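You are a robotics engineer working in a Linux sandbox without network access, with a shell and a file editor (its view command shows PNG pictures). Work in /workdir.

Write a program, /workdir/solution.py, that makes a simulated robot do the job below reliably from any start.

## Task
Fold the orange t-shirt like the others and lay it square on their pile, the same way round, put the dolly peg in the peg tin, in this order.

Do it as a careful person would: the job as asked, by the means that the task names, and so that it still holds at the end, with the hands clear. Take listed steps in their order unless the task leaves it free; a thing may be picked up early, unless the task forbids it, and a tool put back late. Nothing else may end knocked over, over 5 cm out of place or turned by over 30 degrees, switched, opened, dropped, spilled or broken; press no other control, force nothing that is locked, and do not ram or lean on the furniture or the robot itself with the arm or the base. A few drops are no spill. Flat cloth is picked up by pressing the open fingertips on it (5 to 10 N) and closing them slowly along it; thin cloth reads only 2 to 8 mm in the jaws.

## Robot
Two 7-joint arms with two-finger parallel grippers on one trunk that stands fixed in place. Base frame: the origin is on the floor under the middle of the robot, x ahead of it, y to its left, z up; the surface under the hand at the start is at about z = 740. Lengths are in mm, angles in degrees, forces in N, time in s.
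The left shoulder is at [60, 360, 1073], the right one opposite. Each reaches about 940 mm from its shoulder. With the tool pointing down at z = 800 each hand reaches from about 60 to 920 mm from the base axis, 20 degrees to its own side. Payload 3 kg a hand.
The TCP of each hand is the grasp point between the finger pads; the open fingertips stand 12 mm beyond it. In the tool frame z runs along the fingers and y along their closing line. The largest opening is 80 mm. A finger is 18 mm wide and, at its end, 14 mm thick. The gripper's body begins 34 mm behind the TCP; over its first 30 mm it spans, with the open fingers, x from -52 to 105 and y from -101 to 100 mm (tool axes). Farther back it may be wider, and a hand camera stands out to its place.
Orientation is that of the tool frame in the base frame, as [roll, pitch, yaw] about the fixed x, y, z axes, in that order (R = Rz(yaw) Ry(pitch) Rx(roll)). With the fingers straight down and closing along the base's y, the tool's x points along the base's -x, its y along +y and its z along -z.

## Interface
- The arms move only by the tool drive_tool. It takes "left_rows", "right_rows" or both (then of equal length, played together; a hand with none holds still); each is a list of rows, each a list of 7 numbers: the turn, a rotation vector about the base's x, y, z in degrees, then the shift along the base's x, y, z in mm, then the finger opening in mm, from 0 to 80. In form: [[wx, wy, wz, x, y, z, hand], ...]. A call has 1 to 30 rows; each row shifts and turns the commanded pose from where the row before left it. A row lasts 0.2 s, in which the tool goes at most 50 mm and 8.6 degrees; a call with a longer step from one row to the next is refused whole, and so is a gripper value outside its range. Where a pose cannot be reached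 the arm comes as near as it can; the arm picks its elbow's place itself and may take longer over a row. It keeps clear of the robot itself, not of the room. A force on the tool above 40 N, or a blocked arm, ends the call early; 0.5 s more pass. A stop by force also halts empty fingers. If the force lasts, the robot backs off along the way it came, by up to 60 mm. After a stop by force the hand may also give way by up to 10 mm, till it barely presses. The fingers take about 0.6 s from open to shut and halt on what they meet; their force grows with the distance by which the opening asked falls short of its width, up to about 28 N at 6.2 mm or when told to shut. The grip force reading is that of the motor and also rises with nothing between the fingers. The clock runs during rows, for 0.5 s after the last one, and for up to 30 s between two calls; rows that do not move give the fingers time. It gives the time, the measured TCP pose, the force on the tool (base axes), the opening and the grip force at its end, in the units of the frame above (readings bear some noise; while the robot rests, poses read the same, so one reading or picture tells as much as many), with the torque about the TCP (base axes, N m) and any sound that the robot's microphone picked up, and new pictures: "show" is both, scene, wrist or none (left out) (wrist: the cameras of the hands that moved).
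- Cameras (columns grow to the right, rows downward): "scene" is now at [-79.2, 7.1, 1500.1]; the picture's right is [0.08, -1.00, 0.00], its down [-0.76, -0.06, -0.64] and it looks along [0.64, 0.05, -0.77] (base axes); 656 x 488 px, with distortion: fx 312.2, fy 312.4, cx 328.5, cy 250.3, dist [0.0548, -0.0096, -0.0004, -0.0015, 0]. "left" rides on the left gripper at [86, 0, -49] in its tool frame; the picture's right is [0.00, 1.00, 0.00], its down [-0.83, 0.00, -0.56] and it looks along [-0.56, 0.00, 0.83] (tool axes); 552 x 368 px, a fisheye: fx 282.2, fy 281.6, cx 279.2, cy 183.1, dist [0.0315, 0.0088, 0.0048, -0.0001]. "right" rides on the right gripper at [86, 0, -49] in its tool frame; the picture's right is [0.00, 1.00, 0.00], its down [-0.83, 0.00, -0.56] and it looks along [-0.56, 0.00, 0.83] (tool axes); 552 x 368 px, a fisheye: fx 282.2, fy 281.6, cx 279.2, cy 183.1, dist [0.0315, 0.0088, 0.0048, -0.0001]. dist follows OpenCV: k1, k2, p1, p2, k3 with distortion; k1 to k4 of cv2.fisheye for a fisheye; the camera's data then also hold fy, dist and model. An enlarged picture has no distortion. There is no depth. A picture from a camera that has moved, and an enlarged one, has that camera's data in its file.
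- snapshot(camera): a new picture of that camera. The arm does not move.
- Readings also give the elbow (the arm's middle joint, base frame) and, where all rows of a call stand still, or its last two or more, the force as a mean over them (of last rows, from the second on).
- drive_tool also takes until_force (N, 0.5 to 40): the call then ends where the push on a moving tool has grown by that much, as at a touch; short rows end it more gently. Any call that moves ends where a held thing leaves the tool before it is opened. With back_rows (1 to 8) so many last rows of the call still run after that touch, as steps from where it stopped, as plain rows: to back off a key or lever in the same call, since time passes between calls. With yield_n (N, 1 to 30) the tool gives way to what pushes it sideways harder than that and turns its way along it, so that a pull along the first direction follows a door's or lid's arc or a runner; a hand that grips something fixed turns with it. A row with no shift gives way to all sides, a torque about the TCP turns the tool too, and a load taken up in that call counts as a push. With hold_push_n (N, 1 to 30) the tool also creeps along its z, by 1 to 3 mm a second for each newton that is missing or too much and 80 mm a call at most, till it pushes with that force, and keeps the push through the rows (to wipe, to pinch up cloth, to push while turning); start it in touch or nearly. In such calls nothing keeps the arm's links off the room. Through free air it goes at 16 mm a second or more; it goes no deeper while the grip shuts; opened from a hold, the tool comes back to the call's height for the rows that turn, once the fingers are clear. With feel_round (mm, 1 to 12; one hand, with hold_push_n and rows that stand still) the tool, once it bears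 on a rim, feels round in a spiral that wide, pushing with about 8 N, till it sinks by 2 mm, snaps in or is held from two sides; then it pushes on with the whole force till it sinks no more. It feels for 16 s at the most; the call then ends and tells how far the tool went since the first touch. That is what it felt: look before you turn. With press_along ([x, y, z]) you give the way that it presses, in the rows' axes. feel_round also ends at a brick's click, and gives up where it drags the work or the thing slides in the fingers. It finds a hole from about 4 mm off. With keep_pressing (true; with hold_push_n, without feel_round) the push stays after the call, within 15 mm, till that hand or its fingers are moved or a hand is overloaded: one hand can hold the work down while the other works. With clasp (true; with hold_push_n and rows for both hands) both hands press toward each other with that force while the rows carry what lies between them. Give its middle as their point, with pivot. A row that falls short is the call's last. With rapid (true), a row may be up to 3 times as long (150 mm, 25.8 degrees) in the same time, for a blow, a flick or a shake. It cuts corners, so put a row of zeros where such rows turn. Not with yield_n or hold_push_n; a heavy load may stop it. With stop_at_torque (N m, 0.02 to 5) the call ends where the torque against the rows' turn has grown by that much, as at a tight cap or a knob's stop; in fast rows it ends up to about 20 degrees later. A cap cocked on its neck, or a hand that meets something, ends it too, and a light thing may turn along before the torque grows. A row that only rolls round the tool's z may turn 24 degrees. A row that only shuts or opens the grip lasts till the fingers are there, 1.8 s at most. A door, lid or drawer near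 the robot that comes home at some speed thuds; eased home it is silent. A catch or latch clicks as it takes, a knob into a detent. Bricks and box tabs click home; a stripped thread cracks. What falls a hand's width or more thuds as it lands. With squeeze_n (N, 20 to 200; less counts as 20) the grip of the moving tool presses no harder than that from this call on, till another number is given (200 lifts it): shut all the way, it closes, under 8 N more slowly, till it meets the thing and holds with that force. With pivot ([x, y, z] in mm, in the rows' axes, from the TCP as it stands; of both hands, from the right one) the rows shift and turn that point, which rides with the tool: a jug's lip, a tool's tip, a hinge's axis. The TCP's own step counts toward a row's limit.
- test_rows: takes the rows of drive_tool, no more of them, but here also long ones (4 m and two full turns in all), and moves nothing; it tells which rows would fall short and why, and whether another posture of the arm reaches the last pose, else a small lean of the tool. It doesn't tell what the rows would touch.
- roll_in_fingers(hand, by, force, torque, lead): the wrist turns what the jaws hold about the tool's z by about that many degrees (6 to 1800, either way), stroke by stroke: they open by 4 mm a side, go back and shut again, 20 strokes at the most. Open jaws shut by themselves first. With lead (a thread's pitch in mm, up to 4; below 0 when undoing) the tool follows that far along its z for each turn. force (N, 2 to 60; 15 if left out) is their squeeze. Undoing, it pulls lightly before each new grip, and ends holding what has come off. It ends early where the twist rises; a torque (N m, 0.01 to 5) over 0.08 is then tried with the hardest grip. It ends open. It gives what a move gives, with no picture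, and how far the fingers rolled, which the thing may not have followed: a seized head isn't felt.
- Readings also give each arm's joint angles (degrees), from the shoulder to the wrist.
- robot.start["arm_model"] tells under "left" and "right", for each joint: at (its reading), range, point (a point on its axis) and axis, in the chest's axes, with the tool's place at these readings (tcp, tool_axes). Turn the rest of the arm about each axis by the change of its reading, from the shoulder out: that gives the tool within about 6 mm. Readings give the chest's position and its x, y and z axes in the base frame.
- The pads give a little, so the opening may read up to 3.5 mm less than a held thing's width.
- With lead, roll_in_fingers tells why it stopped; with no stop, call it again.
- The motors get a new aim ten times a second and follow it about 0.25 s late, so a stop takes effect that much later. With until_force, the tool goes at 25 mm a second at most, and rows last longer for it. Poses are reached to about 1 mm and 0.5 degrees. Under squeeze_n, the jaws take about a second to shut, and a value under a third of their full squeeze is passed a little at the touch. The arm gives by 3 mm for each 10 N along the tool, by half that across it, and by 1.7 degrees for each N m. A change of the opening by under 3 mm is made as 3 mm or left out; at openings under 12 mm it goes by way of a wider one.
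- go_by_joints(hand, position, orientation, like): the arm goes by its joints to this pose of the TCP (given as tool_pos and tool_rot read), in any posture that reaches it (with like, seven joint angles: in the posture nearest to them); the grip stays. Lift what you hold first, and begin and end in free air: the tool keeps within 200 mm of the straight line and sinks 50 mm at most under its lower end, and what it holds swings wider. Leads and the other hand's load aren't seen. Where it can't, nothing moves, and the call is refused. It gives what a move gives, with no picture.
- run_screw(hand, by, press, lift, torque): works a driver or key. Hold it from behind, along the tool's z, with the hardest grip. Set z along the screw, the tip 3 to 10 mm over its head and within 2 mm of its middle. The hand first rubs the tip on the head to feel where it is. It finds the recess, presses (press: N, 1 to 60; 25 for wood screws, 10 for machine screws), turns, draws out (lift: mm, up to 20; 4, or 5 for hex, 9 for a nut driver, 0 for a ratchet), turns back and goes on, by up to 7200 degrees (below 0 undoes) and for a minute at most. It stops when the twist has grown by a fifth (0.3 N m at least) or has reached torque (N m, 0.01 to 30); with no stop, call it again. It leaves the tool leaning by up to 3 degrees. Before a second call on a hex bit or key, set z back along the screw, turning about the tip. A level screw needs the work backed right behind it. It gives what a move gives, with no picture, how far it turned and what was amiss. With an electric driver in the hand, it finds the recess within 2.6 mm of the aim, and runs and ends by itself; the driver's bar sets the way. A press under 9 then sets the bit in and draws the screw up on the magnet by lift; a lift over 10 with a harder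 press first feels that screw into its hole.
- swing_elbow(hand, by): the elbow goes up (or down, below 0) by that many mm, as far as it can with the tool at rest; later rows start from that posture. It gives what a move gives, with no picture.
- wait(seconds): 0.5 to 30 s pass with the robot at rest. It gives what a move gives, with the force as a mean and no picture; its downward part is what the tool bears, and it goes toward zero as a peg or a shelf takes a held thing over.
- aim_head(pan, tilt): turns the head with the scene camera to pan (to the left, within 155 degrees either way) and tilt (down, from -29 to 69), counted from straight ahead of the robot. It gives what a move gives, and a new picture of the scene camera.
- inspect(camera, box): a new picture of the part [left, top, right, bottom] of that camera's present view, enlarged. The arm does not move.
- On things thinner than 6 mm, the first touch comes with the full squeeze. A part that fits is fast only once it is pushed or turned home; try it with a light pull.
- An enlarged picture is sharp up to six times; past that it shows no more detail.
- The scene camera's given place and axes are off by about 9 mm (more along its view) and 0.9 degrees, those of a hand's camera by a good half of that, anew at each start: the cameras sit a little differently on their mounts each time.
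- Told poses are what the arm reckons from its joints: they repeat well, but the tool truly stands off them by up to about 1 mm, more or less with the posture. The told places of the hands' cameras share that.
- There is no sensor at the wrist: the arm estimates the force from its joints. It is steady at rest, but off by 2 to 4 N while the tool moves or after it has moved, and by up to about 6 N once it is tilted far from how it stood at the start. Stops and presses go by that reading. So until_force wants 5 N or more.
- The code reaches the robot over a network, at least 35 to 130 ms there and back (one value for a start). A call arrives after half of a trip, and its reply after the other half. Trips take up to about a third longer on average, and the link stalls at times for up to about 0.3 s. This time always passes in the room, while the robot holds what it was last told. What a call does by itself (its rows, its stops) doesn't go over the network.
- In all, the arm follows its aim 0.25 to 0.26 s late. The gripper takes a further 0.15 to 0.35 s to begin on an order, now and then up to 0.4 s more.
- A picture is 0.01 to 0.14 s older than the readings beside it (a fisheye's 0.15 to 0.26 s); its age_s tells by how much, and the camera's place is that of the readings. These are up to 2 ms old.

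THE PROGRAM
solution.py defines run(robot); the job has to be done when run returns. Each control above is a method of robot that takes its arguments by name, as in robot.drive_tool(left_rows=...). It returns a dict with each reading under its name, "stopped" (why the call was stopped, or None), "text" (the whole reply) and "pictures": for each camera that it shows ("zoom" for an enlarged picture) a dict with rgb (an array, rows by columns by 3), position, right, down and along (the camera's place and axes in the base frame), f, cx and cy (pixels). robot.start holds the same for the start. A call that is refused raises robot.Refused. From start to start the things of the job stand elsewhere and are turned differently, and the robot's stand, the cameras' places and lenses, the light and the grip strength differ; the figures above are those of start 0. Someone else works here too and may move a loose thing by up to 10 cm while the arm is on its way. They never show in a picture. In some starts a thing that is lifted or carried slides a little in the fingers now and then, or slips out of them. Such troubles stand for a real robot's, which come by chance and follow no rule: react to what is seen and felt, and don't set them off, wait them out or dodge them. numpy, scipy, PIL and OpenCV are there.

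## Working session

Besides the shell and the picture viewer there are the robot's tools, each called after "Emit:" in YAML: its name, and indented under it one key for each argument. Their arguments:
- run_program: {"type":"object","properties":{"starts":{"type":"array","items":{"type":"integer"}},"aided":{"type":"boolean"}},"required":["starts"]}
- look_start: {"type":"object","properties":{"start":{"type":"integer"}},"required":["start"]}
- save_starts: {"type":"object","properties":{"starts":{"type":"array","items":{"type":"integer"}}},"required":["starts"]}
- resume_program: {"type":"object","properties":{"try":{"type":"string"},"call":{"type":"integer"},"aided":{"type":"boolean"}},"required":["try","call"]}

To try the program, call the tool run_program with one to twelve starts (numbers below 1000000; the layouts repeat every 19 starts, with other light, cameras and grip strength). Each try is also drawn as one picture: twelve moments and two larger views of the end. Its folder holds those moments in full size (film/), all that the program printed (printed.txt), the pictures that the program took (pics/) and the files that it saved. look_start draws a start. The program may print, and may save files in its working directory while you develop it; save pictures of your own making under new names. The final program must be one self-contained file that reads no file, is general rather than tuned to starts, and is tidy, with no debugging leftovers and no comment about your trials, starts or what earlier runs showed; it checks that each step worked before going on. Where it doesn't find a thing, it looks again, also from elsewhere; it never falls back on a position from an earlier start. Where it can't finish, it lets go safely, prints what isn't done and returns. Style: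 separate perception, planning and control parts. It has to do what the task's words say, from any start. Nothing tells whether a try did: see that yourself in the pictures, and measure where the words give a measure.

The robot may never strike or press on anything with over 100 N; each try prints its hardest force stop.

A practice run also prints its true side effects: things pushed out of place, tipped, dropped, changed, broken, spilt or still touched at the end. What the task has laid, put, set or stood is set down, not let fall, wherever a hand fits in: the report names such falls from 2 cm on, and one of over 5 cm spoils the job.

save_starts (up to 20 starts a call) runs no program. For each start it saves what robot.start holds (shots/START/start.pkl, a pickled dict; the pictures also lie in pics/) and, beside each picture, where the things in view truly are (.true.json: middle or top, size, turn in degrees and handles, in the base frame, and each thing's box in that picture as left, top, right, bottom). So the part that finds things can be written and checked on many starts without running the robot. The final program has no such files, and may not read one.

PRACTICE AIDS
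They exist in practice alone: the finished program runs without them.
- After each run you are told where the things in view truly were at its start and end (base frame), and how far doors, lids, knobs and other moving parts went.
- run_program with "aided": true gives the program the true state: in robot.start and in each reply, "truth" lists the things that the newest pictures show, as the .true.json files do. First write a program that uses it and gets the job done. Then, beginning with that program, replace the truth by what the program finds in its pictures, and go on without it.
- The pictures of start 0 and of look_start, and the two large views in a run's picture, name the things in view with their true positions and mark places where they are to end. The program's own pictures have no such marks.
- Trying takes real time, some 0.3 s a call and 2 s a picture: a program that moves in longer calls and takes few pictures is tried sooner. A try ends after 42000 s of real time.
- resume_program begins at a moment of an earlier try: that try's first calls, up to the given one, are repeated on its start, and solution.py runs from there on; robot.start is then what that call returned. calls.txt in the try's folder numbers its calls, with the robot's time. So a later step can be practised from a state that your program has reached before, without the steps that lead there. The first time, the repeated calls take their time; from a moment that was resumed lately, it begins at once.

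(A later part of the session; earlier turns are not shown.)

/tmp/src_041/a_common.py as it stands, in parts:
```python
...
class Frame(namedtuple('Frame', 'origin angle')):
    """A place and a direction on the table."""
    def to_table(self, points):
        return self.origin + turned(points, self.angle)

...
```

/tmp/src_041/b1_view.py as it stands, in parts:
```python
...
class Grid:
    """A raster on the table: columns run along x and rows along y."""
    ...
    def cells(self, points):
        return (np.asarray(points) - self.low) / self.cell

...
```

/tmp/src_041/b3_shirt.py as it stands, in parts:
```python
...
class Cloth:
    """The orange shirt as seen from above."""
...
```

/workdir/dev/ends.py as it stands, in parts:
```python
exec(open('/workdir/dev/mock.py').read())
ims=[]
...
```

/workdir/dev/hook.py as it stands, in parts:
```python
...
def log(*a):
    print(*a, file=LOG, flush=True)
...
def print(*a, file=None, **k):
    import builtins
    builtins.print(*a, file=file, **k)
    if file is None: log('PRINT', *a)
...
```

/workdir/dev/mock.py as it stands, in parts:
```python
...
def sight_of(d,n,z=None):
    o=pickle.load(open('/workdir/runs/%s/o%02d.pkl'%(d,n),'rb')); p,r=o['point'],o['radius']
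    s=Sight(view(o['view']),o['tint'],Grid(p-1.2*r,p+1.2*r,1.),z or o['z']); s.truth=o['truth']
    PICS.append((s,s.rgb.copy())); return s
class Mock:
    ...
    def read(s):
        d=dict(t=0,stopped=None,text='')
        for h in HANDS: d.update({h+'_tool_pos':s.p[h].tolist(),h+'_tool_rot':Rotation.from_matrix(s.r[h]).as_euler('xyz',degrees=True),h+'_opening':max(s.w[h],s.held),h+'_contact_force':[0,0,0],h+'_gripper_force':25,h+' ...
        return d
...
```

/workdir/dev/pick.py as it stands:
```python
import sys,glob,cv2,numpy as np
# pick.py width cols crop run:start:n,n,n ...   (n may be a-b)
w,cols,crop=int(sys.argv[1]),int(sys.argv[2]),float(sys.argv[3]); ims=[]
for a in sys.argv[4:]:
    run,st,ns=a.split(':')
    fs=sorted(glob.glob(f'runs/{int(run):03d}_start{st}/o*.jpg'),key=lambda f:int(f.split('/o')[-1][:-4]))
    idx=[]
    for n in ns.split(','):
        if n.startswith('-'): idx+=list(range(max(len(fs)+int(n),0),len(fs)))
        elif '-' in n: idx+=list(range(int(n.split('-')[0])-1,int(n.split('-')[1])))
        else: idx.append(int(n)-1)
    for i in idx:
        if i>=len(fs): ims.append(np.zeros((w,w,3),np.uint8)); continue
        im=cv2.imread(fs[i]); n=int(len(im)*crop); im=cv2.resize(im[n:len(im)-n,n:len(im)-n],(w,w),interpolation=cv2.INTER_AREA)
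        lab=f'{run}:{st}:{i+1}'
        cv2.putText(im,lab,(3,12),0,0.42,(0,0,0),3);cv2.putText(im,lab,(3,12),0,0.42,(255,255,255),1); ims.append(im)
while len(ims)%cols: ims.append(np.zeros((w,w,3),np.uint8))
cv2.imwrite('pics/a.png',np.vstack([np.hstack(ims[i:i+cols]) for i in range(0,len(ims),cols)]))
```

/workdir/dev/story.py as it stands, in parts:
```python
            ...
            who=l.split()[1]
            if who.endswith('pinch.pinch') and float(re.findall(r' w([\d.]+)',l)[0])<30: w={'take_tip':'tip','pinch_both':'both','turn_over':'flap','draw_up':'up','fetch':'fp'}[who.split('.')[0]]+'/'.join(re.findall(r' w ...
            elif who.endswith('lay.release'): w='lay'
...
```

View /workdir/pics/a.png

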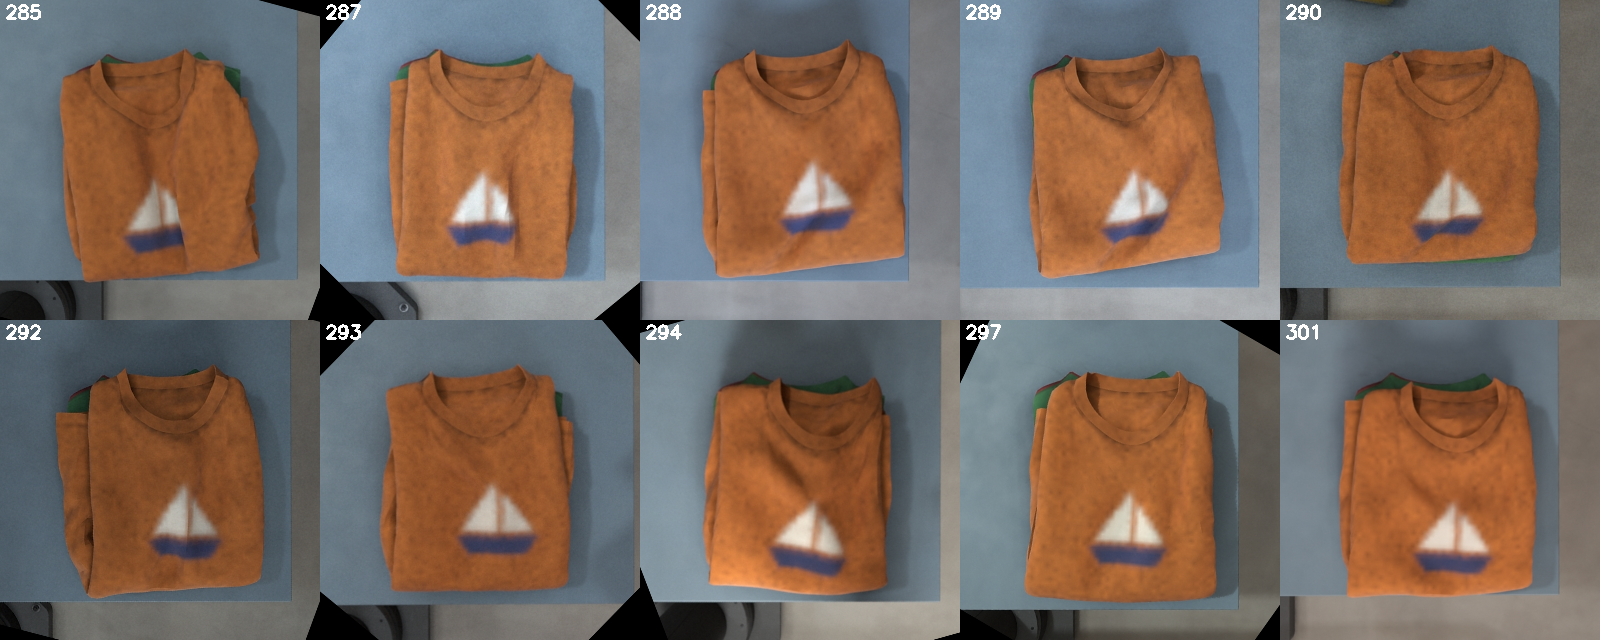

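```bash
cd /workdir && sed -i "s/'fetch':'fp'/'grab':'fp'/" dev/story.py && python dev/story.py 041 286 287 290 302 292 293; grep -h "  FOLD \[\|STRIP" -B1 runs/041_start286/log.txt runs/041_start302/log.txt | grep -v "^--" | awk '/STRIP/{print prev} /FOLD \[/{print} {prev=$0}' | cut -c1-120
```

```text
== 286 survey |1 |2 fetch |3 tip2.5 |4 tip2.9 span519 lay |5 .43 .04 both3.0/2.5 span320T lay |6 .03 flap2.5 |7 flap2.4 |8 flap2.5 |9 flap2.9 |10 STRIP both2.9/3.4 |11 |12 |13 up7.9 |14 |15 |16 !is not folded neatly: its size is wrong, s! |17 survey |18 fp8.2 fetch |19 1.08 .38 tip7.5 |20 !the orange shirt is not in sight! |21 1.23 .50 tip0.0 tip4.0 |22 tip2.9 span480 lay |23 .69 .16 tip3.0 |24 tip3.0 span518 lay |25 .45 .12 tip2.5 |26 tip2.5 span519 lay |27 .39 .05 tip2.5 |28 tip3.8 span473 lay |29 .48 .10 both2.5/2.5 span316T lay |30 .03 flap2.2 |31 flap3.4 |32 flap2.5 |33 flap2.4 |34 STRIP both0.0/8.1 !a hand does not get to its place! both0.0/0.0 both0.0/3.0 both4.3 |35 |36 |37 up5.2 |38 |39 up10.2 |40 |41 !is not folded neatly: its size is wrong, s! |42 survey |43 fp6.8 fetch |44 .94 .34 tip3.1 |45 tip2.5 span502 lay |46 .56 .06 tip3.4 |47 tip2.5 span520 lay |48 .46 .05 both2.5/3.1 span318T lay |49 .05 flap2.5 |50 flap2.4 |51 flap2.5 |52 flap2.5 |53 STRIP both3.1/3.1 |54 !is not folded neatly: its size is wrong, s! |55 1.15P .46 tip2.7 |56 tip2.9 span492 lay |57 .54 .10 tip2.9 |58 tip2.5 span519 lay |59 .51 .07 both2.4/2.9 span324T lay |60 .08 .05 both2.4/5.0 span326T lay |61 .08 .06 both3.0/1.9 span312 lay |62 .04 flap2.4 |63 flap3.9 |64 flap2.5 |65 flap2.5 |66 STRIP both3.1/3.3 |67 !is not folded neatly: its size is wrong! |68 1.14P .52 tip2.7 |69 tip3.0 span501 lay |70 .48P .06 tip3.0 |71 tip2.5 span519 lay |72 .34 .06 both3.8/3.1 span293T lay |73 .04 flap2.4 |74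 flap2.9 |75 flap2.4 |76 flap2.9 |77 flap2.7 |78 STRIP both3.9/6.3 |79 !is not folded neatly: its size is wrong! !the orange shirt does not lie neatly folde! survey |80 |81 |82 |83 |84 |85 |86 PEGDONE
== 287 survey |1 |2 fetch |3 tip2.9 |4 tip3.1 span519 lay |5 .37 .04 both3.1/2.6 span317T lay |6 .02 flap2.6 |7 flap2.9 |8 flap2.6 |9 flap2.6 |10 STRIP both0.0/8.6 both20.0 !stopped in row 10 (left hand): the arm was! both0.0/0.0 both2.3/1.8 |11 |12 |13 up9.4 |14 |15 !is not folded neatly: its collar is not in! |16 survey |17 fp7.5 fetch |18 1.04 .36 tip3.4 |19 !the orange shirt is not in sight! |20 1.26 .55 tip3.9 |21 tip2.6 span389 lay |22 .61 .12 both3.4/3.9 span321 lay |23 .31P .11 tip2.6 |24 tip2.6 span519 lay |25 .39 .04 both4.2/2.9 span303T lay |26 .03P tip2.6 |27 tip2.6 span519 lay |28 .48 .07 both2.6/3.1 span315T lay |29 .04 flap2.9 |30 flap2.6 |31 flap2.6 |32 flap3.4 |33 STRIP both1.8/8.1 both2.1/8.1 |34 |35 |36 !is not folded neatly: something sticks out! |37 1.28P .56 tip2.9 |38 tip2.6 span505 lay |39 .52 .07 tip2.6 |40 tip2.6 span520 lay |41 .39 .04 both2.6/2.9 span316T lay |42 .04 flap2.6 |43 flap3.1 |44 flap2.6 |45 flap2.6 |46 STRIP both2.1/7.3 |47 |48 |49 up9.4 |50 |51 STACKED |52 |53 |54 |55 |56 |57 |58 PEGDONE
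== 290 survey |1 |2 fetch |3 tip2.7 |4 tip2.3 span519 lay |5 .42 .04 both2.3/4.3 span291T lay |6 .05 flap2.3 |7 flap3.5 |8 flap6.6 |9 flap3.1 |10 STRIP !the shirt's sides are not folded in straig! |11 .48 .06 tip6.6 |12 tip3.5 span486 lay |13 .47 .10 both3.1/3.1 span272T lay |14 .03P tip3.1 |15 tip4.3 span463 lay |16 .46 .05 both2.0/4.3 !what was held has slipped out of the finge! |17 .96 .28 tip3.5 |18 tip4.3 span478 lay |19 .44 .06 both4.3/2.7 span298T lay |20 .05 flap2.3 |21 flap6.6 |22 flap2.3 |23 flap2.7 |24 STRIP both2.7/7.4 both2.7/7.8 |25 |26 |27 !is not folded neatly: its size is wrong! |28 1.12P .51 tip3.5 |29 tip2.7 span493 lay |30 .61 .12 both2.7/2.7 span316 lay |31 .08 .05 both2.7/2.7 span287T lay |32 .03 flap2.3 |33 flap5.9 |34 flap2.7 |35 flap2.7 |36 STRIP both14.0/19.5 !stopped in row 8 (right hand): the force o! both0.0/2.0 both3.5 |37 |38 |39 up7.0 |40 STACKED |41 |42 |43 |44 |45 PEGDONE
== 302 survey |1 |2 fetch |3 tip2.4 |4 tip2.8 span518 lay |5 .43 .04 both2.5/2.8 span323T lay |6 .04 flap2.6 |7 flap3.8 |8 flap3.2 |9 flap2.2 |10 STRIP both3.2/7.4 |11 !is not folded neatly: its collar is not in! |12 1.16P .50 tip3.1 |13 tip2.5 span441 lay |14 .57 .11 both3.4/6.5 both3.4/6.4 span315 lay |15 .07 .03 both2.8/2.9 span271T lay |16 .05 flap2.8 |17 flap4.6 |18 flap3.4 |19 flap3.2 |20 STRIP both3.5/2.8 |21 !is not folded neatly: its size is wrong, i! |22 1.01P .43 tip3.4 |23 !the orange shirt is not in sight! |24 1.21 .59 tip3.4 |25 tip3.0 span478 lay |26 .49 .07 both3.8/7.0 span317 lay |27 .15 .10 tip3.6 |28 tip5.4 span489 lay |29 .65 .11 both3.2/3.4 !what was held has slipped out of the finge! |30 .91 .35 tip3.1 |31 tip3.0 span444 lay |32 .50 .10 both2.5/3.1 span311T lay |33 .05 flap2.5 |34 flap4.1 |35 flap3.5 |36 flap3.6 |37 STRIP both0.0/2.6 both3.7 |38 !is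 not folded neatly: its size is wrong, i! |39 1.10P .46 tip2.5 |40 tip2.5 span513 lay |41 .47P .10 tip3.2 |42 tip2.6 span518 lay |43 .41 .06 both3.4/2.6 span330T lay |44 .05 flap2.5 |45 flap0.0 flap3.4 |46 flap3.8 |47 flap3.4 |48 STRIP both8.3/2.6 both8.4/2.6 !what was held has slipped out of the finge! |49 1.33 .59 tip0.0 tip3.0 |50 tip2.5 span496 lay |51 .55 .05 tip2.4 |52 tip7.4 span452 lay |53 .58 .14 tip2.5 |54 tip2.9 span514 lay |55 .55 .07 both2.5/3.4 span322T lay |56 .06P .03 tip2.3 |57 tip7.2 span422 lay |58 .51 .11 tip2.5 |59 tip3.0 span518 lay |60 .42 .06 tip2.8 |61 tip2.5 span480 lay |62 .42 .05 both2.8/2.6 span317T lay |63 .04P tip3.7 |64 tip3.6 span472 lay |65 .54 .09 both2.8/7.9 span304 lay |66 .05 flap2.5 |67 flap2.6 |68 flap2.8 |69 flap3.4 |70 STRIP !the shirt's sides are not folded in straig! !the orange shirt does not lie neatly folde! survey |71 |72 |73 |74 |75 |76 |77 PEGDONE
== 292 survey |1 |2 fetch |3 tip2.4 |4 tip3.2 span519 lay |5 .45 .05 both2.8/2.4 span310T lay |6 .03 flap2.4 |7 flap2.4 |8 flap2.6 |9 flap3.6 |10 STRIP both0.0/2.8 !stopped in row 1 (left hand): the arm was ! both4.0/0.0 both1.6 |11 |12 |13 up8.4 |14 |15 STACKED |16 |17 |18 |19 |20 |21 |22 PEGDONE
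== 293 survey |1 |2 fetch |3 tip2.3 |4 tip2.3 span518 lay |5 .43 .05 both2.3/2.7 span324T lay |6 .02 flap2.3 |7 flap2.3 |8 flap2.3 |9 flap3.1 |10 STRIP both3.1/0.0 both7.0 !stopped in row 9 (left hand): the arm was ! both0.0/0.0 both2.7/5.9 |11 |12 |13 up8.6 |14 |15 STACKED |16 |17 |18 |19 !what was held has slipped out of the finge! |20 |21 |22 |23 |24 PEGDONE
  SLAB [562, -126] 22.9 [436, 191] 0.897
  FOLD [230, 196] full 0.886 bulge 8 neckline [64, -14] creased 0.003 off [223, 418] 29.0 edge 478 neck [113, -14]
  FOLD [231, 195] full 0.894 bulge 7 neckline [64, -14] creased 0.000 off [3, 281] -0.3 edge 289 neck [117, -15]
  FOLD [215, 222] full 0.855 bulge 16 neckline [52, -20] creased 0.001 off [4, 7] 1.9 edge 32 neck [104, -19]
  FOLD [222, 218] full 0.864 bulge 13 neckline [54, -20] creased 0.004 off [-7, 9] -6.1 edge 39 neck [108, -17]
  FOLD [223, 219] full 0.849 bulge 17 neckline [52, -24] creased 0.003 off [-7, 8] -1.8 edge 31 neck [106, -24]
  SLAB [564, -126] 22.2 [439, 178] 0.907
  FOLD [224, 192] full 0.909 bulge 4 neckline [59, 0] creased 0.007 off [226, 424] 23.1 edge 469 neck [108, -5]
  FOLD [224, 192] full 0.904 bulge 4 neckline [59, -2] creased 0.000 off [3, 281] 0.6 edge 289 neck [106, -7]
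  FOLD [225, 195] full 0.897 bulge 4 neckline [59, -4] creased 0.000 off [5, 297] -0.1 edge 305 neck [104, -7]
  FOLD [226, 195] full 0.889 bulge 6 neckline [58, -4] creased 0.000 off [0, 281] -0.9 edge 291 neck [106, -7]
  FOLD [223, 206] full 0.847 bulge 10 neckline [62, -8] creased 0.004 off [-1, -7] -0.0 edge 21 neck [103, -10]
  FOLD [222, 211] full 0.837 bulge 17 neckline [56, -16] creased 0.009 off [-3, -11] 0.7 edge 29 neck [98, -16]
  SLAB [565, -138] 19.1 [435, 178] 0.882
  FOLD [251, 190] full 0.823 bulge 20 neckline [62, -8] creased 0.000 off [226, 417] 27.8 edge 480 neck [117, -15]
  SLAB [576, -145] 19.2 [441, 180] 0.896
  FOLD [227, 202] full 0.844 bulge 9 neckline [57, 2] creased 0.021 off [245, 408] 14.9 edge 446 neck [104, 0]
  SLAB [568, -130] 10.7 [434, 201] 0.841
  FOLD [218, 214] full 0.843 bulge 14 neckline [60, 4] creased 0.064 off [238, 404] 8.6 edge 437 neck [105, 10]
  SLAB [503, 77] 8.8 [440, 174] 0.887
  FOLD [235, 190] full 0.864 bulge 9 neckline [63, -28] creased 0.014 off [227, 369] 13.3 edge 400 neck [106, -30]
  SLAB [513, 109] 1.2 [432, 199] 0.825
  FOLD [240, 256] full 0.725 bulge 30 neckline [71, 2] creased 0.039 off [233, 383] -16.7 edge 451 neck [118, 16]
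  SLAB [503, 63] 8.3 [443, 185] 0.850
  FOLD [247, 206] full 0.786 bulge 16 neckline [58, -26] creased 0.020 off [218, 354] 12.3 edge 393 neck [109, -17]
  SLAB [484, 72] 10.7 [427, 185] 0.894
  SLAB [532, 106] 6.8 [434, 214] 0.813
```

```bash
cd /workdir && for x in 287:10 290:36 292:10 293:10 286:34; do s=${x%:*}; n=${x#*:}; echo == $x; sed -n "/^LOOK $n /,/^LOOK $((n+1)) /p" runs/041_start$s/log.txt | sed -n '/STRIP/,/halve.carry/p' | cut -c1-190 | sed 's/^t=[0-9/]* //'; done; python dev/pick.py 400 4 0.12 41:287:10 41:290:36 41:292:10 41:293:10 41:286:34 41:302:37 41:289:10 41:288:10
```

```text
== 287:10
STRIP
pinch.pinch.travel l[433, 50, 804, -89, -4, 12] f[0, 2, 0] w39.8 g0 r[437, -63, 806, 91, -4, -12] f[0, 0, 0] w40.0 g0 
pinch_both.pinch.pinch l[433, 51, 761, -89, -4, 12] f[1, 1, 1] w39.8 g0 r[437, -63, 760, 91, -4, -12] f[0, 0, 0] w39.8 g0 
pinch_both.pinch.pinch l[450, 50, 757, -89, -4, 12] f[-2, 1, 6] w0.0 g4 r[454, -61, 756, 91, -4, -12] f[-2, 1, 6] w8.6 g3 
pinch_both.pinch.pinch l[450, 50, 757, -89, -4, 12] f[-2, 1, 7] w0.0 g4 r[455, -60, 756, 92, -4, -12] f[-1, 0, 7] w8.6 g3 
pinch.travel.rise l[450, 50, 827, -89, -4, 12] f[0, 2, 0] w40.0 g0 
pinch.pinch.travel l[442, 49, 805, -89, -5, 12] f[0, 1, 1] w40.0 g0 
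pinch_both.pinch.pinch l[442, 51, 761, -89, -4, 12] f[1, 2, 1] w40.0 g0 
pinch_both.pinch.pinch l[452, 50, 757, -89, -4, 12] f[1, 1, 1] w20.0 g1 stopped in row 10 (left hand): the arm was blocked (arm near the other arm); the commanded pose is now the 
PRINT Setback: stopped in row 10 (left hand): the arm was blocked (arm near the other arm); the commanded pose is now the measured one
trying.let_go.release l[452, 50, 756, -89, -4, 12] f[0, 2, 1] w49.9 g0 r[455, -60, 756, 91, -4, -12] f[0, 0, 1] w50.2 g0 
trying.let_go.release l[476, 50, 824, -89, -4, 12] f[1, 1, 0] w50.2 g0 r[479, -61, 823, 91, -4, -12] f[0, 1, -1] w50.2 g0 
halve.travel.rise l[476, 70, 1030, -89, -4, 12] f[1, 2, 0] w50.2 g0 r[480, -81, 1031, 91, -4, -12] f[1, 0, -1] w50.2 g0 
pinch.pinch.travel l[433, 49, 805, -89, -4, 18] f[0, 2, 1] w40.0 g0 r[437, -63, 805, 91, -4, -18] f[0, 1, 0] w40.3 g0 
pinch_both.pinch.pinch l[434, 50, 761, -89, -4, 18] f[0, 1, 2] w40.0 g0 r[438, -63, 761, 92, -3, -18] f[0, 0, -1] w40.3 g0 
pinch_both.pinch.pinch l[450, 50, 758, -89, -5, 18] f[-2, 2, 7] w0.0 g16 r[454, -60, 756, 92, -4, -18] f[-2, 0, 7] w0.0 g10 
pinch.travel.rise l[450, 70, 827, -89, -4, 18] f[0, 2, 0] w40.0 g0 r[455, -80, 827, 92, -3, -18] f[0, 1, 1] w40.0 g0 
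pinch.pinch.travel l[441, 49, 806, -89, -4, 18] f[-1, 2, 0] w40.0 g0 r[446, -62, 806, 91, -4, -18] f[0, 0, 0] w40.0 g0 
pinch_both.pinch.pinch l[442, 51, 761, -89, -4, 18] f[0, 3, 1] w40.0 g0 r[445, -63, 760, 91, -3, -18] f[1, 0, 0] w40.0 g0 
pinch_both.pinch.pinch l[458, 50, 757, -89, -5, 18] f[-2, 2, 7] w2.3 g14 r[462, -60, 757, 91, -3, -18] f[-2, 0, 7] w1.8 g9 
put_shirt_on_pile.halve.carry l[800, 62, 778, -89, 0, 18] f[1, 2, 1] w2.3 g14 r[801, -47, 779, 91, -1, -19] f[0, 0, -1] w1.8 g9 
== 290:36
STRIP
pinch.pinch.travel l[349, -133, 806, -75, -8, 13] f[-1, 0, 1] w39.8 g0 r[379, -254, 805, 105, -2, 0] f[-1, 1, 0] w39.8 g0 
pinch_both.pinch.pinch l[349, -134, 761, -75, -8, 13] f[-1, -1, 3] w39.8 g0 r[379, -255, 761, 105, -4, -1] f[0, 1, 0] w39.8 g0 
pinch_both.pinch.pinch l[355, -135, 757, -75, -8, 13] f[0, 0, 3] w14.0 g0 r[384, -254, 756, 105, -4, -1] f[2, 0, 4] w19.5 g1 stopped in row 8 (right hand): the force on the tool p
PRINT Setback: stopped in row 8 (right hand): the force on the tool passed its limit at 47 N (the readings are from after the stop); the commanded pose is now the measured one
trying.let_go.release l[355, -135, 756, -75, -8, 13] f[-1, 0, 1] w50.3 g0 r[384, -253, 755, 105, -4, -1] f[1, 4, 4] w49.1 g0 
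trying.let_go.release l[378, -128, 824, -75, -8, 13] f[0, 0, 0] w50.3 g0 r[408, -248, 822, 105, -4, -1] f[1, 0, 1] w49.5 g0 
halve.travel.rise l[378, -100, 1030, -75, -8, 13] f[-1, -1, 0] w50.3 g0 r[421, -277, 1030, 105, -4, -1] f[1, 1, 0] w49.5 g0 
pinch.pinch.travel l[349, -134, 805, -75, -9, 16] f[-1, 0, 2] w40.2 g0 r[379, -255, 805, 105, 0, -16] f[1, 0, 1] w39.8 g0 
pinch_both.pinch.pinch l[349, -133, 761, -75, -8, 16] f[0, -1, 1] w40.2 g0 r[379, -255, 761, 105, 0, -15] f[2, 1, 1] w39.8 g0 
pinch_both.pinch.pinch l[366, -132, 757, -75, -9, 16] f[-3, 0, 7] w0.0 g11 r[394, -249, 757, 105, 0, -15] f[-2, 0, 6] w2.0 g19 
pinch.travel.rise l[365, -131, 827, -75, -8, 16] f[-1, -2, 1] w40.2 g0 
pinch.pinch.travel l[357, -132, 805, -75, -9, 16] f[-1, -1, 2] w40.2 g0 
pinch_both.pinch.pinch l[357, -132, 762, -75, -9, 16] f[-1, 0, 2] w40.2 g0 
pinch_both.pinch.pinch l[373, -131, 757, -75, -9, 16] f[-4, -1, 6] w3.5 g21 
put_shirt_on_pile.halve.carry l[695, -32, 775, -75, -4, 11] f[-2, -1, 1] w3.5 g20 r[736, -147, 776, 105, 4, -11] f[2, 1, 1] w2.0 g18 
== 292:10
STRIP
pinch.pinch.travel l[388, -159, 823, -73, -9, 16] f[1, 2, 0] w40.4 g0 r[413, -268, 805, 107, -2, -7] f[0, 0, 1] w40.0 g0 
  SHORT left [0, -1, 18, 0, 0, 0] [51, 30, 5, 125, -9, 6, -8] gap 34 ['left hand out of reach, approached as far as the arm can: row 6 (row 6: the arm would meet the other arm; short by 18.0
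pinch.pinch.travel l[388, -158, 805, -73, -9, 16] f[2, 0, 0] w40.4 g0 r[414, -269, 805, 107, -2, -7] f[0, 1, 1] w40.0 g0 
pinch_both.pinch.pinch l[387, -158, 762, -73, -9, 16] f[0, 1, -2] w40.4 g0 r[414, -268, 761, 107, -2, -7] f[0, 0, 0] w40.0 g0 
pinch_both.pinch.pinch l[404, -156, 757, -73, -10, 16] f[0, 2, 8] w0.0 g21 r[430, -262, 756, 107, -2, -7] f[-2, -1, 7] w2.8 g27 
pinch.travel.rise l[405, -156, 758, -73, -10, 16] f[3, 1, 2] w39.6 g0 stopped in row 1 (left hand): the arm was blocked (arm near the other arm); the commanded pose is now the mea
PRINT Setback: stopped in row 1 (left hand): the arm was blocked (arm near the other arm); the commanded pose is now the measured one
trying.let_go.release r[430, -262, 756, 107, -2, -7] f[0, 0, 0] w49.8 g0 
trying.let_go.release r[430, -262, 756, 107, -2, -7] f[0, 2, 1] w49.8 g0 stopped in row 1 (left hand): the arm was blocked (arm near the other arm); the commanded pose is now the 
halve.travel.rise l[405, -127, 1029, -73, -10, 16] f[0, 1, -2] w49.8 g0 r[445, -292, 1031, 107, -2, -7] f[2, 0, 0] w49.8 g0 
pinch.pinch.travel l[387, -159, 804, -73, -9, 16] f[1, 1, -1] w39.8 g0 r[413, -268, 806, 107, 2, -19] f[1, 1, 1] w39.8 g0 
pinch_both.pinch.pinch l[388, -158, 762, -73, -9, 16] f[1, 0, 0] w39.8 g0 r[415, -268, 761, 107, 1, -18] f[1, -1, 2] w39.8 g0 
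pinch_both.pinch.pinch l[405, -156, 757, -73, -9, 16] f[0, -1, 8] w4.0 g10 r[430, -262, 757, 107, 1, -18] f[-2, -2, 8] w0.0 g22 
pinch.travel.rise r[430, -262, 827, 107, 2, -18] f[2, 2, 0] w40.0 g0 
pinch.pinch.travel r[422, -266, 805, 107, 1, -19] f[0, 1, 1] w40.0 g0 
pinch_both.pinch.pinch r[421, -266, 761, 107, 1, -18] f[0, 1, 1] w40.0 g0 
pinch_both.pinch.pinch r[437, -260, 758, 107, 1, -18] f[-1, -1, 6] w1.6 g21 
put_shirt_on_pile.halve.carry l[742, -46, 774, -73, -4, 14] f[2, 0, -1] w3.6 g9 r[775, -149, 775, 107, 5, -15] f[1, 0, 0] w1.6 g21 
== 293:10
STRIP
pinch.pinch.travel l[361, -21, 805, -66, -7, 7] f[1, 0, 1] w40.2 g0 r[397, -140, 805, 114, -1, -7] f[0, 1, 2] w40.2 g0 
pinch_both.pinch.pinch l[363, -21, 762, -66, -7, 6] f[-1, 0, 0] w40.2 g0 r[398, -140, 762, 114, -1, -7] f[0, 1, 2] w40.2 g0 
pinch_both.pinch.pinch l[378, -16, 757, -66, -7, 7] f[-4, -1, 7] w3.1 g29 r[413, -133, 756, 114, -1, -7] f[-2, -2, 6] w0.0 g24 
pinch.travel.rise r[412, -133, 829, 114, -1, -7] f[0, 0, 1] w40.2 g0 
pinch.pinch.travel r[406, -137, 804, 115, 1, -12] f[0, 1, 3] w40.2 g0 
pinch_both.pinch.pinch r[405, -137, 762, 114, 1, -13] f[0, 1, 1] w40.2 g0 
pinch_both.pinch.pinch r[412, -132, 757, 114, 1, -13] f[0, 1, 3] w7.0 g2 stopped in row 9 (left hand): the arm was blocked (arm near the other arm); the commanded pose is now the 
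PRINT Setback: stopped in row 9 (left hand): the arm was blocked (arm near the other arm); the commanded pose is now the measured one
trying.let_go.release l[378, -16, 757, -66, -7, 6] f[0, 0, -1] w49.9 g0 r[412, -133, 757, 114, 1, -13] f[0, 1, 2] w49.9 g0 
trying.let_go.release l[400, -7, 826, -66, -7, 6] f[-1, 0, -2] w49.9 g0 r[433, -123, 825, 114, 1, -13] f[0, 1, 2] w50.3 g0 
halve.travel.rise l[401, 12, 1030, -66, -7, 6] f[0, -1, -3] w49.9 g0 r[445, -142, 1029, 114, 1, -13] f[1, 0, 0] w50.3 g0 
pinch.pinch.travel l[361, -21, 805, -66, -11, 15] f[0, 0, -2] w40.2 g0 r[398, -141, 804, 114, 2, -15] f[0, 1, 2] w40.2 g0 
pinch_both.pinch.pinch l[362, -20, 762, -65, -11, 15] f[0, 0, 0] w40.2 g0 r[398, -140, 762, 114, 2, -15] f[0, 1, 2] w40.2 g0 
pinch_both.pinch.pinch l[378, -16, 757, -65, -11, 15] f[-1, 0, 8] w0.0 g14 r[412, -132, 757, 115, 2, -15] f[-2, 0, 6] w0.0 g5 
pinch.travel.rise l[378, -5, 827, -65, -11, 15] f[1, 1, 0] w40.2 g0 r[417, -141, 829, 115, 2, -16] f[-1, 1, 0] w40.2 g0 
pinch.pinch.travel l[369, -18, 805, -66, -11, 14] f[1, 1, -1] w40.2 g0 r[405, -137, 804, 115, 3, -15] f[1, 0, 1] w40.2 g0 
pinch_both.pinch.pinch l[369, -17, 761, -66, -11, 15] f[0, 2, 1] w40.2 g0 r[406, -137, 761, 115, 3, -15] f[0, 1, 1] w40.2 g0 
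pinch_both.pinch.pinch l[385, -12, 758, -66, -12, 15] f[0, 2, 7] w2.7 g42 r[419, -130, 757, 114, 2, -15] f[-3, 0, 7] w5.9 g4 
pinch_both.pinch.pinch l[385, -12, 758, -66, -12, 15] f[0, 2, 6] w2.7 g42 r[419, -130, 757, 114, 2, -15] f[-2, 0, 6] w5.9 g4 
put_shirt_on_pile.halve.carry l[331, -37, 783, -66, -3, 11] f[0, -1, -2] w2.7 g42 r[378, -148, 803, 114, 3, -10] f[-1, 1, 0] w2.7 g42 
== 286:34
STRIP
pinch.pinch.travel l[348, -145, 806, -68, -10, 15] f[-1, 0, -1] w40.4 g0 r[405, -262, 805, 112, -1, -7] f[-1, 0, -2] w39.6 g0 
pinch_both.pinch.pinch l[348, -144, 760, -68, -10, 15] f[-1, 0, 0] w40.4 g0 r[406, -262, 761, 112, -1, -7] f[-1, 0, -1] w39.6 g0 
pinch_both.pinch.pinch l[364, -141, 758, -68, -11, 16] f[-2, -2, 6] w0.0 g21 r[421, -255, 756, 112, -1, -7] f[-3, -1, 4] w8.1 g4 
pinch_both.pinch.pinch l[364, -141, 758, -68, -11, 16] f[-2, -2, 7] w0.0 g21 r[421, -255, 756, 112, -2, -7] f[-4, -1, 6] w8.1 g4 
pinch.travel.rise l[364, -141, 759, -68, -11, 16] f[-1, -2, -1] w40.0 g0 
  SHORT left [0, 0, -71, 0, 0, 0] [60, 37, -2, 128, -10, -4, 0] gap 35 ['left hand out of reach, approached as far as the arm can: row 1 (row 1: the arm would meet the other arm; short by 30
pinch.pinch.travel l[364, -141, 759, -68, -11, 16] f[-1, -1, -1] w40.0 g0 
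  SHORT left [8, 0, -46, 0, 0, 1] [60, 37, -2, 128, -10, -4, 0] gap 35 ['left hand out of reach, approached as far as the arm can: row 1 (row 1: the arm would meet the other arm; short by 36
pinch.pinch.travel l[364, -141, 759, -68, -11, 16] f[-1, -1, -1] w40.0 g0 
  SHORT left [8, 0, -46, 0, 0, 0] [60, 37, -2, 128, -10, -4, 0] gap 35 ['left hand out of reach, approached as far as the arm can: row 1 (row 1: the arm would meet the other arm; short by 23
pinch.pinch.travel l[364, -141, 759, -68, -11, 16] f[-1, -2, -1] w40.0 g0 
  SHORT left [8, 0, -46, 0, 0, 1] [60, 37, -2, 128, -10, -4, 0] gap 35 ['left hand out of reach, approached as far as the arm can: row 1 (row 1: the arm would meet the other arm; short by 23
pinch.pinch.travel l[364, -141, 759, -68, -11, 16] f[-1, -2, -1] w40.0 g0 
  SHORT left [8, 0, -46, 0, 0, 0] [60, 37, -2, 128, -10, -4, 0] gap 35 ['left hand out of reach, approached as far as the arm can: row 1 (row 1: the arm would meet the other arm; short by 23
PRINT Setback: a hand does not get to its place
trying.let_go.release r[422, -254, 759, 112, -2, -7] f[-1, -1, -2] w50.2 g0 
trying.let_go.release r[444, -248, 821, 112, -1, -7] f[0, 1, -3] w50.2 g0 
halve.travel.rise l[364, -117, 1030, -68, -11, 15] f[1, -1, -1] w49.9 g0 r[480, -272, 1030, 112, -1, -7] f[-1, -1, -2] w50.2 g0 
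pinch.pinch.travel l[348, -144, 804, -68, -10, 15] f[0, -1, 0] w40.0 g0 r[406, -262, 805, 112, 3, -18] f[1, -2, 0] w40.4 g0 
pinch_both.pinch.pinch l[348, -144, 761, -67, -11, 15] f[1, -2, -1] w40.0 g0 r[405, -262, 761, 112, 3, -18] f[-2, 0, -1] w40.4 g0 
pinch_both.pinch.pinch l[364, -142, 757, -68, -11, 16] f[0, -2, 8] w0.0 g30 r[420, -254, 757, 112, 3, -18] f[-2, 0, 5] w0.0 g10 
pinch.travel.rise l[364, -132, 826, -68, -11, 15] f[0, 0, -1] w40.0 g0 r[429, -262, 828, 112, 3, -18] f[-2, 0, -4] w40.0 g0 
pinch.pinch.travel l[355, -141, 805, -68, -10, 15] f[1, 0, -1] w40.0 g0 r[413, -259, 805, 112, 2, -16] f[-1, 1, -2] w40.0 g0 
pinch_both.pinch.pinch l[355, -141, 761, -68, -10, 15] f[0, -1, 0] w40.0 g0 r[414, -259, 761, 112, 2, -15] f[-2, 0, -2] w40.0 g0 
pinch_both.pinch.pinch l[371, -139, 758, -68, -11, 15] f[-1, -1, 7] w0.0 g22 r[429, -252, 757, 112, 2, -15] f[-4, -1, 5] w3.0 g32 
pinch.travel.rise l[371, -137, 826, -68, -11, 15] f[1, -1, 0] w40.0 g0 
pinch.pinch.travel l[363, -139, 806, -68, -11, 15] f[1, -2, 0] w40.0 g0 
pinch_both.pinch.pinch l[362, -137, 761, -68, -11, 15] f[1, -1, -1] w40.0 g0 
pinch_both.pinch.pinch l[379, -134, 758, -68, -10, 15] f[0, -1, 8] w4.3 g12 
pinch_both.pinch.pinch l[379, -134, 758, -68, -10, 15] f[0, -1, 8] w4.3 g12 
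put_shirt_on_pile.halve.carry l[685, -13, 776, -68, -3, 8] f[0, -3, 1] w4.0 g11 r[732, -132, 777, 112, 3, -8] f[-2, -2, 0] w3.0 g32 
```

View /workdir/pics/a.png

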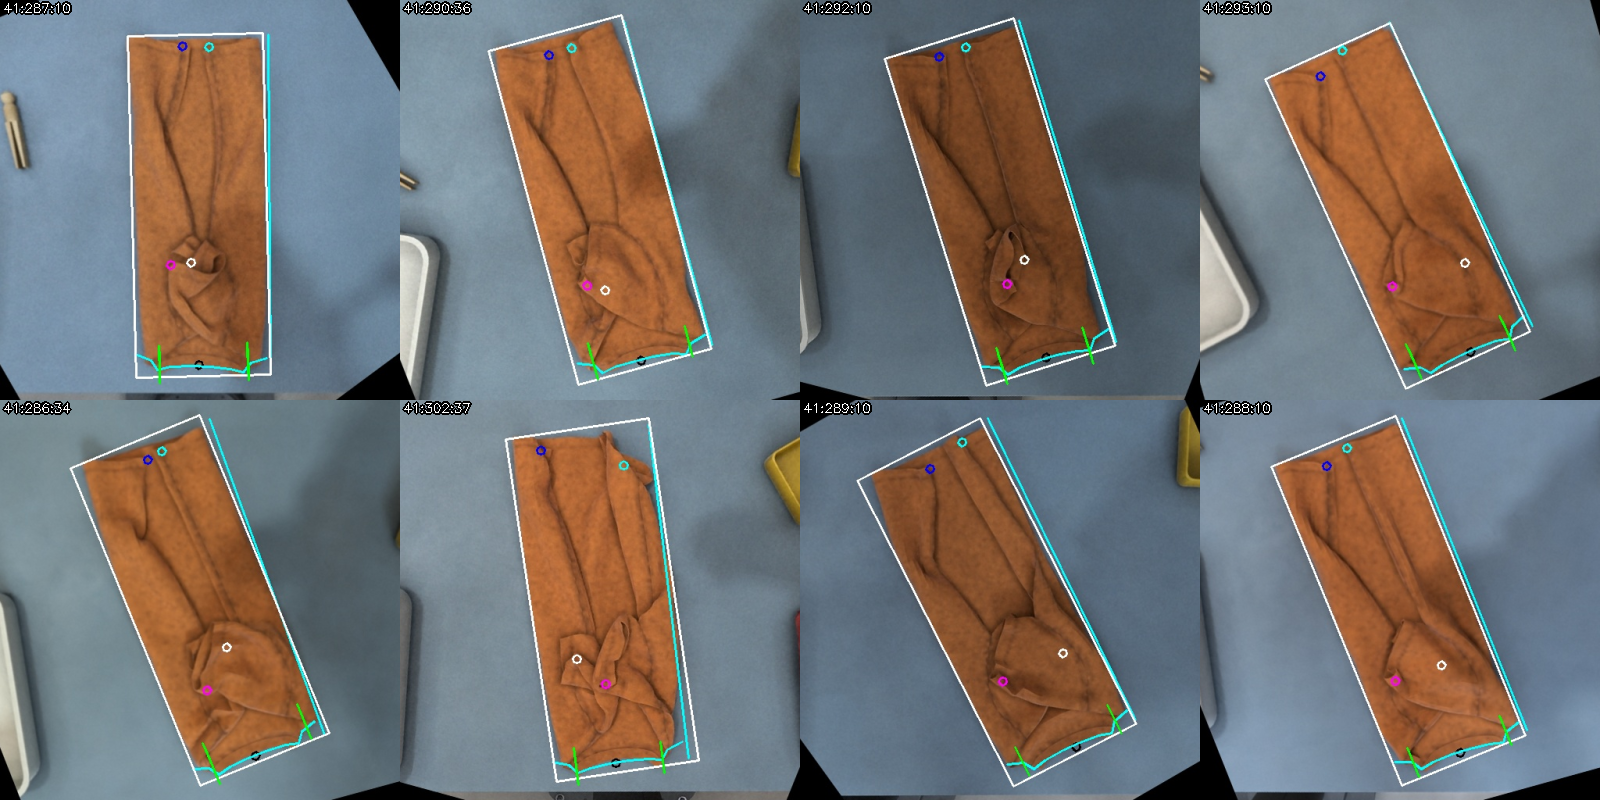

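```bash
cd /workdir && cat > dev/hp.py <<'EOF'
import re,glob,sys,numpy as np
for r in sys.argv[1:]:
    rows=[]
    for f in sorted(glob.glob(f'/workdir/runs/{r}_*/log.txt')):
        on=False
        for l in open(f):
            if l.startswith('STRIP'): on=True
            if l.startswith('PRINT'): on=False
            if on and 'pinch.pinch ' in l:
                m=re.findall(r'([lr])\[(.*?)\] f\[(.*?)\] w(\S+)',l)
                if float(m[0][3])<30:
                    on=False
                    if 'stopped' in l: continue
                    for h,p,ff,w in m:
                        p=list(map(float,p.split(','))); a=np.radians(p[3]); rows.append((h=='l',p[2],abs(p[4]*np.cos(a)+p[5]*np.sin(a)),float(w)))
    X=np.array(rows); print(r,len(X),'miss',(X[:,3]<.6).sum(),'left',(X[X[:,0]==1,3]<.6).sum())
    for lo,hi in ((0,4),(4,10),(10,14),(14,40)):
        m=(X[:,2]>=lo)&(X[:,2]<hi)
        if m.any(): print('  lean',lo,hi,m.sum(),'miss',(X[m,3]<.6).sum(),'thin',((X[m,3]>.6)&(X[m,3]<2.2)).sum(),'thick',(X[m,3]>5).sum(),'z %.1f'%X[m,1].mean())
EOF
python dev/hp.py 029 030 031 034 037 038 041
```

```text
029 12 miss 2 left 2
  lean 0 4 7 miss 1 thin 0 thick 2 z 756.1
  lean 4 10 1 miss 0 thin 0 thick 1 z 756.0
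  lean 10 14 4 miss 1 thin 0 thick 0 z 757.8
030 14 miss 0 left 0
  lean 0 4 4 miss 0 thin 0 thick 0 z 756.2
  lean 4 10 6 miss 0 thin 1 thick 0 z 756.7
  lean 10 14 4 miss 0 thin 1 thick 1 z 757.2
031 14 miss 1 left 1
  lean 0 4 6 miss 1 thin 1 thick 0 z 756.2
  lean 4 10 6 miss 0 thin 0 thick 3 z 756.3
  lean 10 14 2 miss 0 thin 1 thick 0 z 757.0
034 34 miss 1 left 0
  lean 0 4 4 miss 0 thin 0 thick 2 z 756.0
  lean 4 10 10 miss 0 thin 1 thick 4 z 756.3
  lean 10 14 7 miss 1 thin 0 thick 1 z 757.3
  lean 14 40 13 miss 0 thin 2 thick 5 z 757.8
037 42 miss 0 left 0
  lean 0 4 6 miss 0 thin 1 thick 1 z 756.0
  lean 4 10 16 miss 0 thin 2 thick 3 z 756.6
  lean 10 14 4 miss 0 thin 0 thick 3 z 757.0
  lean 14 40 16 miss 0 thin 1 thick 7 z 757.6
038 48 miss 8 left 6
  lean 0 4 12 miss 1 thin 1 thick 3 z 756.8
  lean 4 10 12 miss 2 thin 2 thick 2 z 757.1
  lean 10 14 7 miss 2 thin 0 thick 0 z 757.3
  lean 14 40 17 miss 3 thin 5 thick 3 z 757.9
041 42 miss 7 left 5
  lean 0 4 9 miss 0 thin 0 thick 3 z 756.0
  lean 4 10 11 miss 4 thin 1 thick 2 z 759.7
  lean 10 14 7 miss 1 thin 1 thick 3 z 757.0
  lean 14 40 15 miss 2 thin 2 thick 0 z 757.7
```

```bash
cd /workdir && cat > dev/hp2.py <<'EOF'
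exec(open('/workdir/dev/mock.py').read())
items=[]
for f in sorted(sum((glob.glob(f'/workdir/runs/{r}_*/log.txt') for r in sys.argv[1:]),[])):
    on=False; d=f.split('/')[3]
    for l in open(f):
        if l.startswith('LOOK'): n=int(l.split()[1])
        if l.startswith('STRIP'): on=True
        if l.startswith('PRINT'): on=False
        if on and 'pinch.pinch ' in l:
            m=re.findall(r'([lr])\[(.*?)\] f\[(.*?)\] w(\S+)',l)
            if float(m[0][3])>30: first=m; continue
            on=False
            if 'stopped' in l: continue
            s=sight_of(d,n); c=Cloth(s); PICS.clear()
            for (h,p,_,_),(_,q,_,w) in zip(first,m):
                p,q=(np.array(eval(x),float) for x in (p,q)); sg=1 if h=='l' else -1
                F=Frame(p[:2],p[3]+90*sg); g=Grid((-45,-45),(65,45),.6).points*(1,sg); cc=s.grid.cells(F.to_table(g)).astype(np.float32)
                im=np.clip(cv2.remap(s.rgb,cc,None,cv2.INTER_CUBIC)*1.5,0,255).astype(np.uint8)
                for a,b in ((-34,-20),(20,34)): cv2.rectangle(im,(int((a+45)/.6),60),(int((b+45)/.6),90),(0,255,0),1)
                im=np.ascontiguousarray(im.transpose(1,0,2)[::-1,::-1,::-1])
                cv2.putText(im,'%s%s w%s z%d'%(d[-3:],h,w,q[2]-740),(2,178),0,.42,(255,255,255),1)
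                items.append((float(w),im))
items.sort(key=lambda x:x[0]); ims=[x[1] for x in items]; ims=ims[:20]+ims[20::2]
while len(ims)%10: ims.append(ims[0]*0)
cv2.imwrite('/workdir/pics/a.png',np.vstack([np.hstack(ims[i:i+10]) for i in range(0,len(ims),10)]))
EOF
python dev/hp2.py 038 041
```

```text
(no output)
```

View /workdir/pics/a.png

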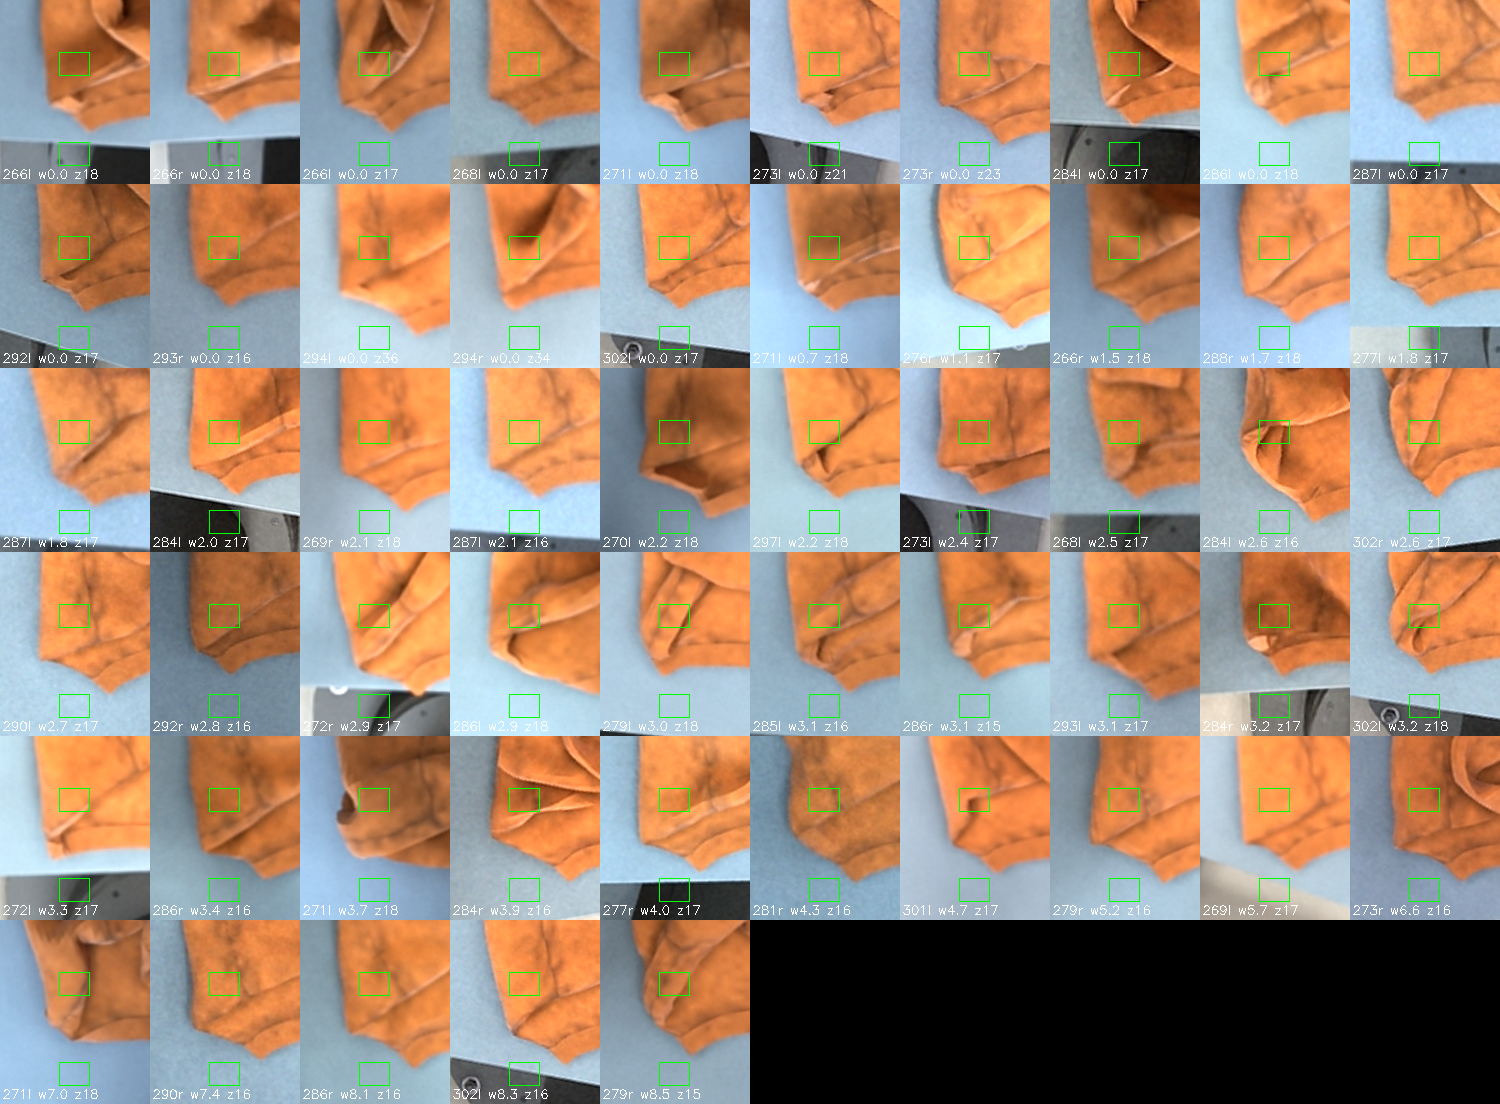

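```bash
cd /workdir && python dev/pick.py 266 6 0.14 41:286:13-16,39-41,53,54,62,66,67,73-79 41:287:13-15,35,36 41:302:6,10,11,16-21,33-38,66-70
```

```text
(no output)
```

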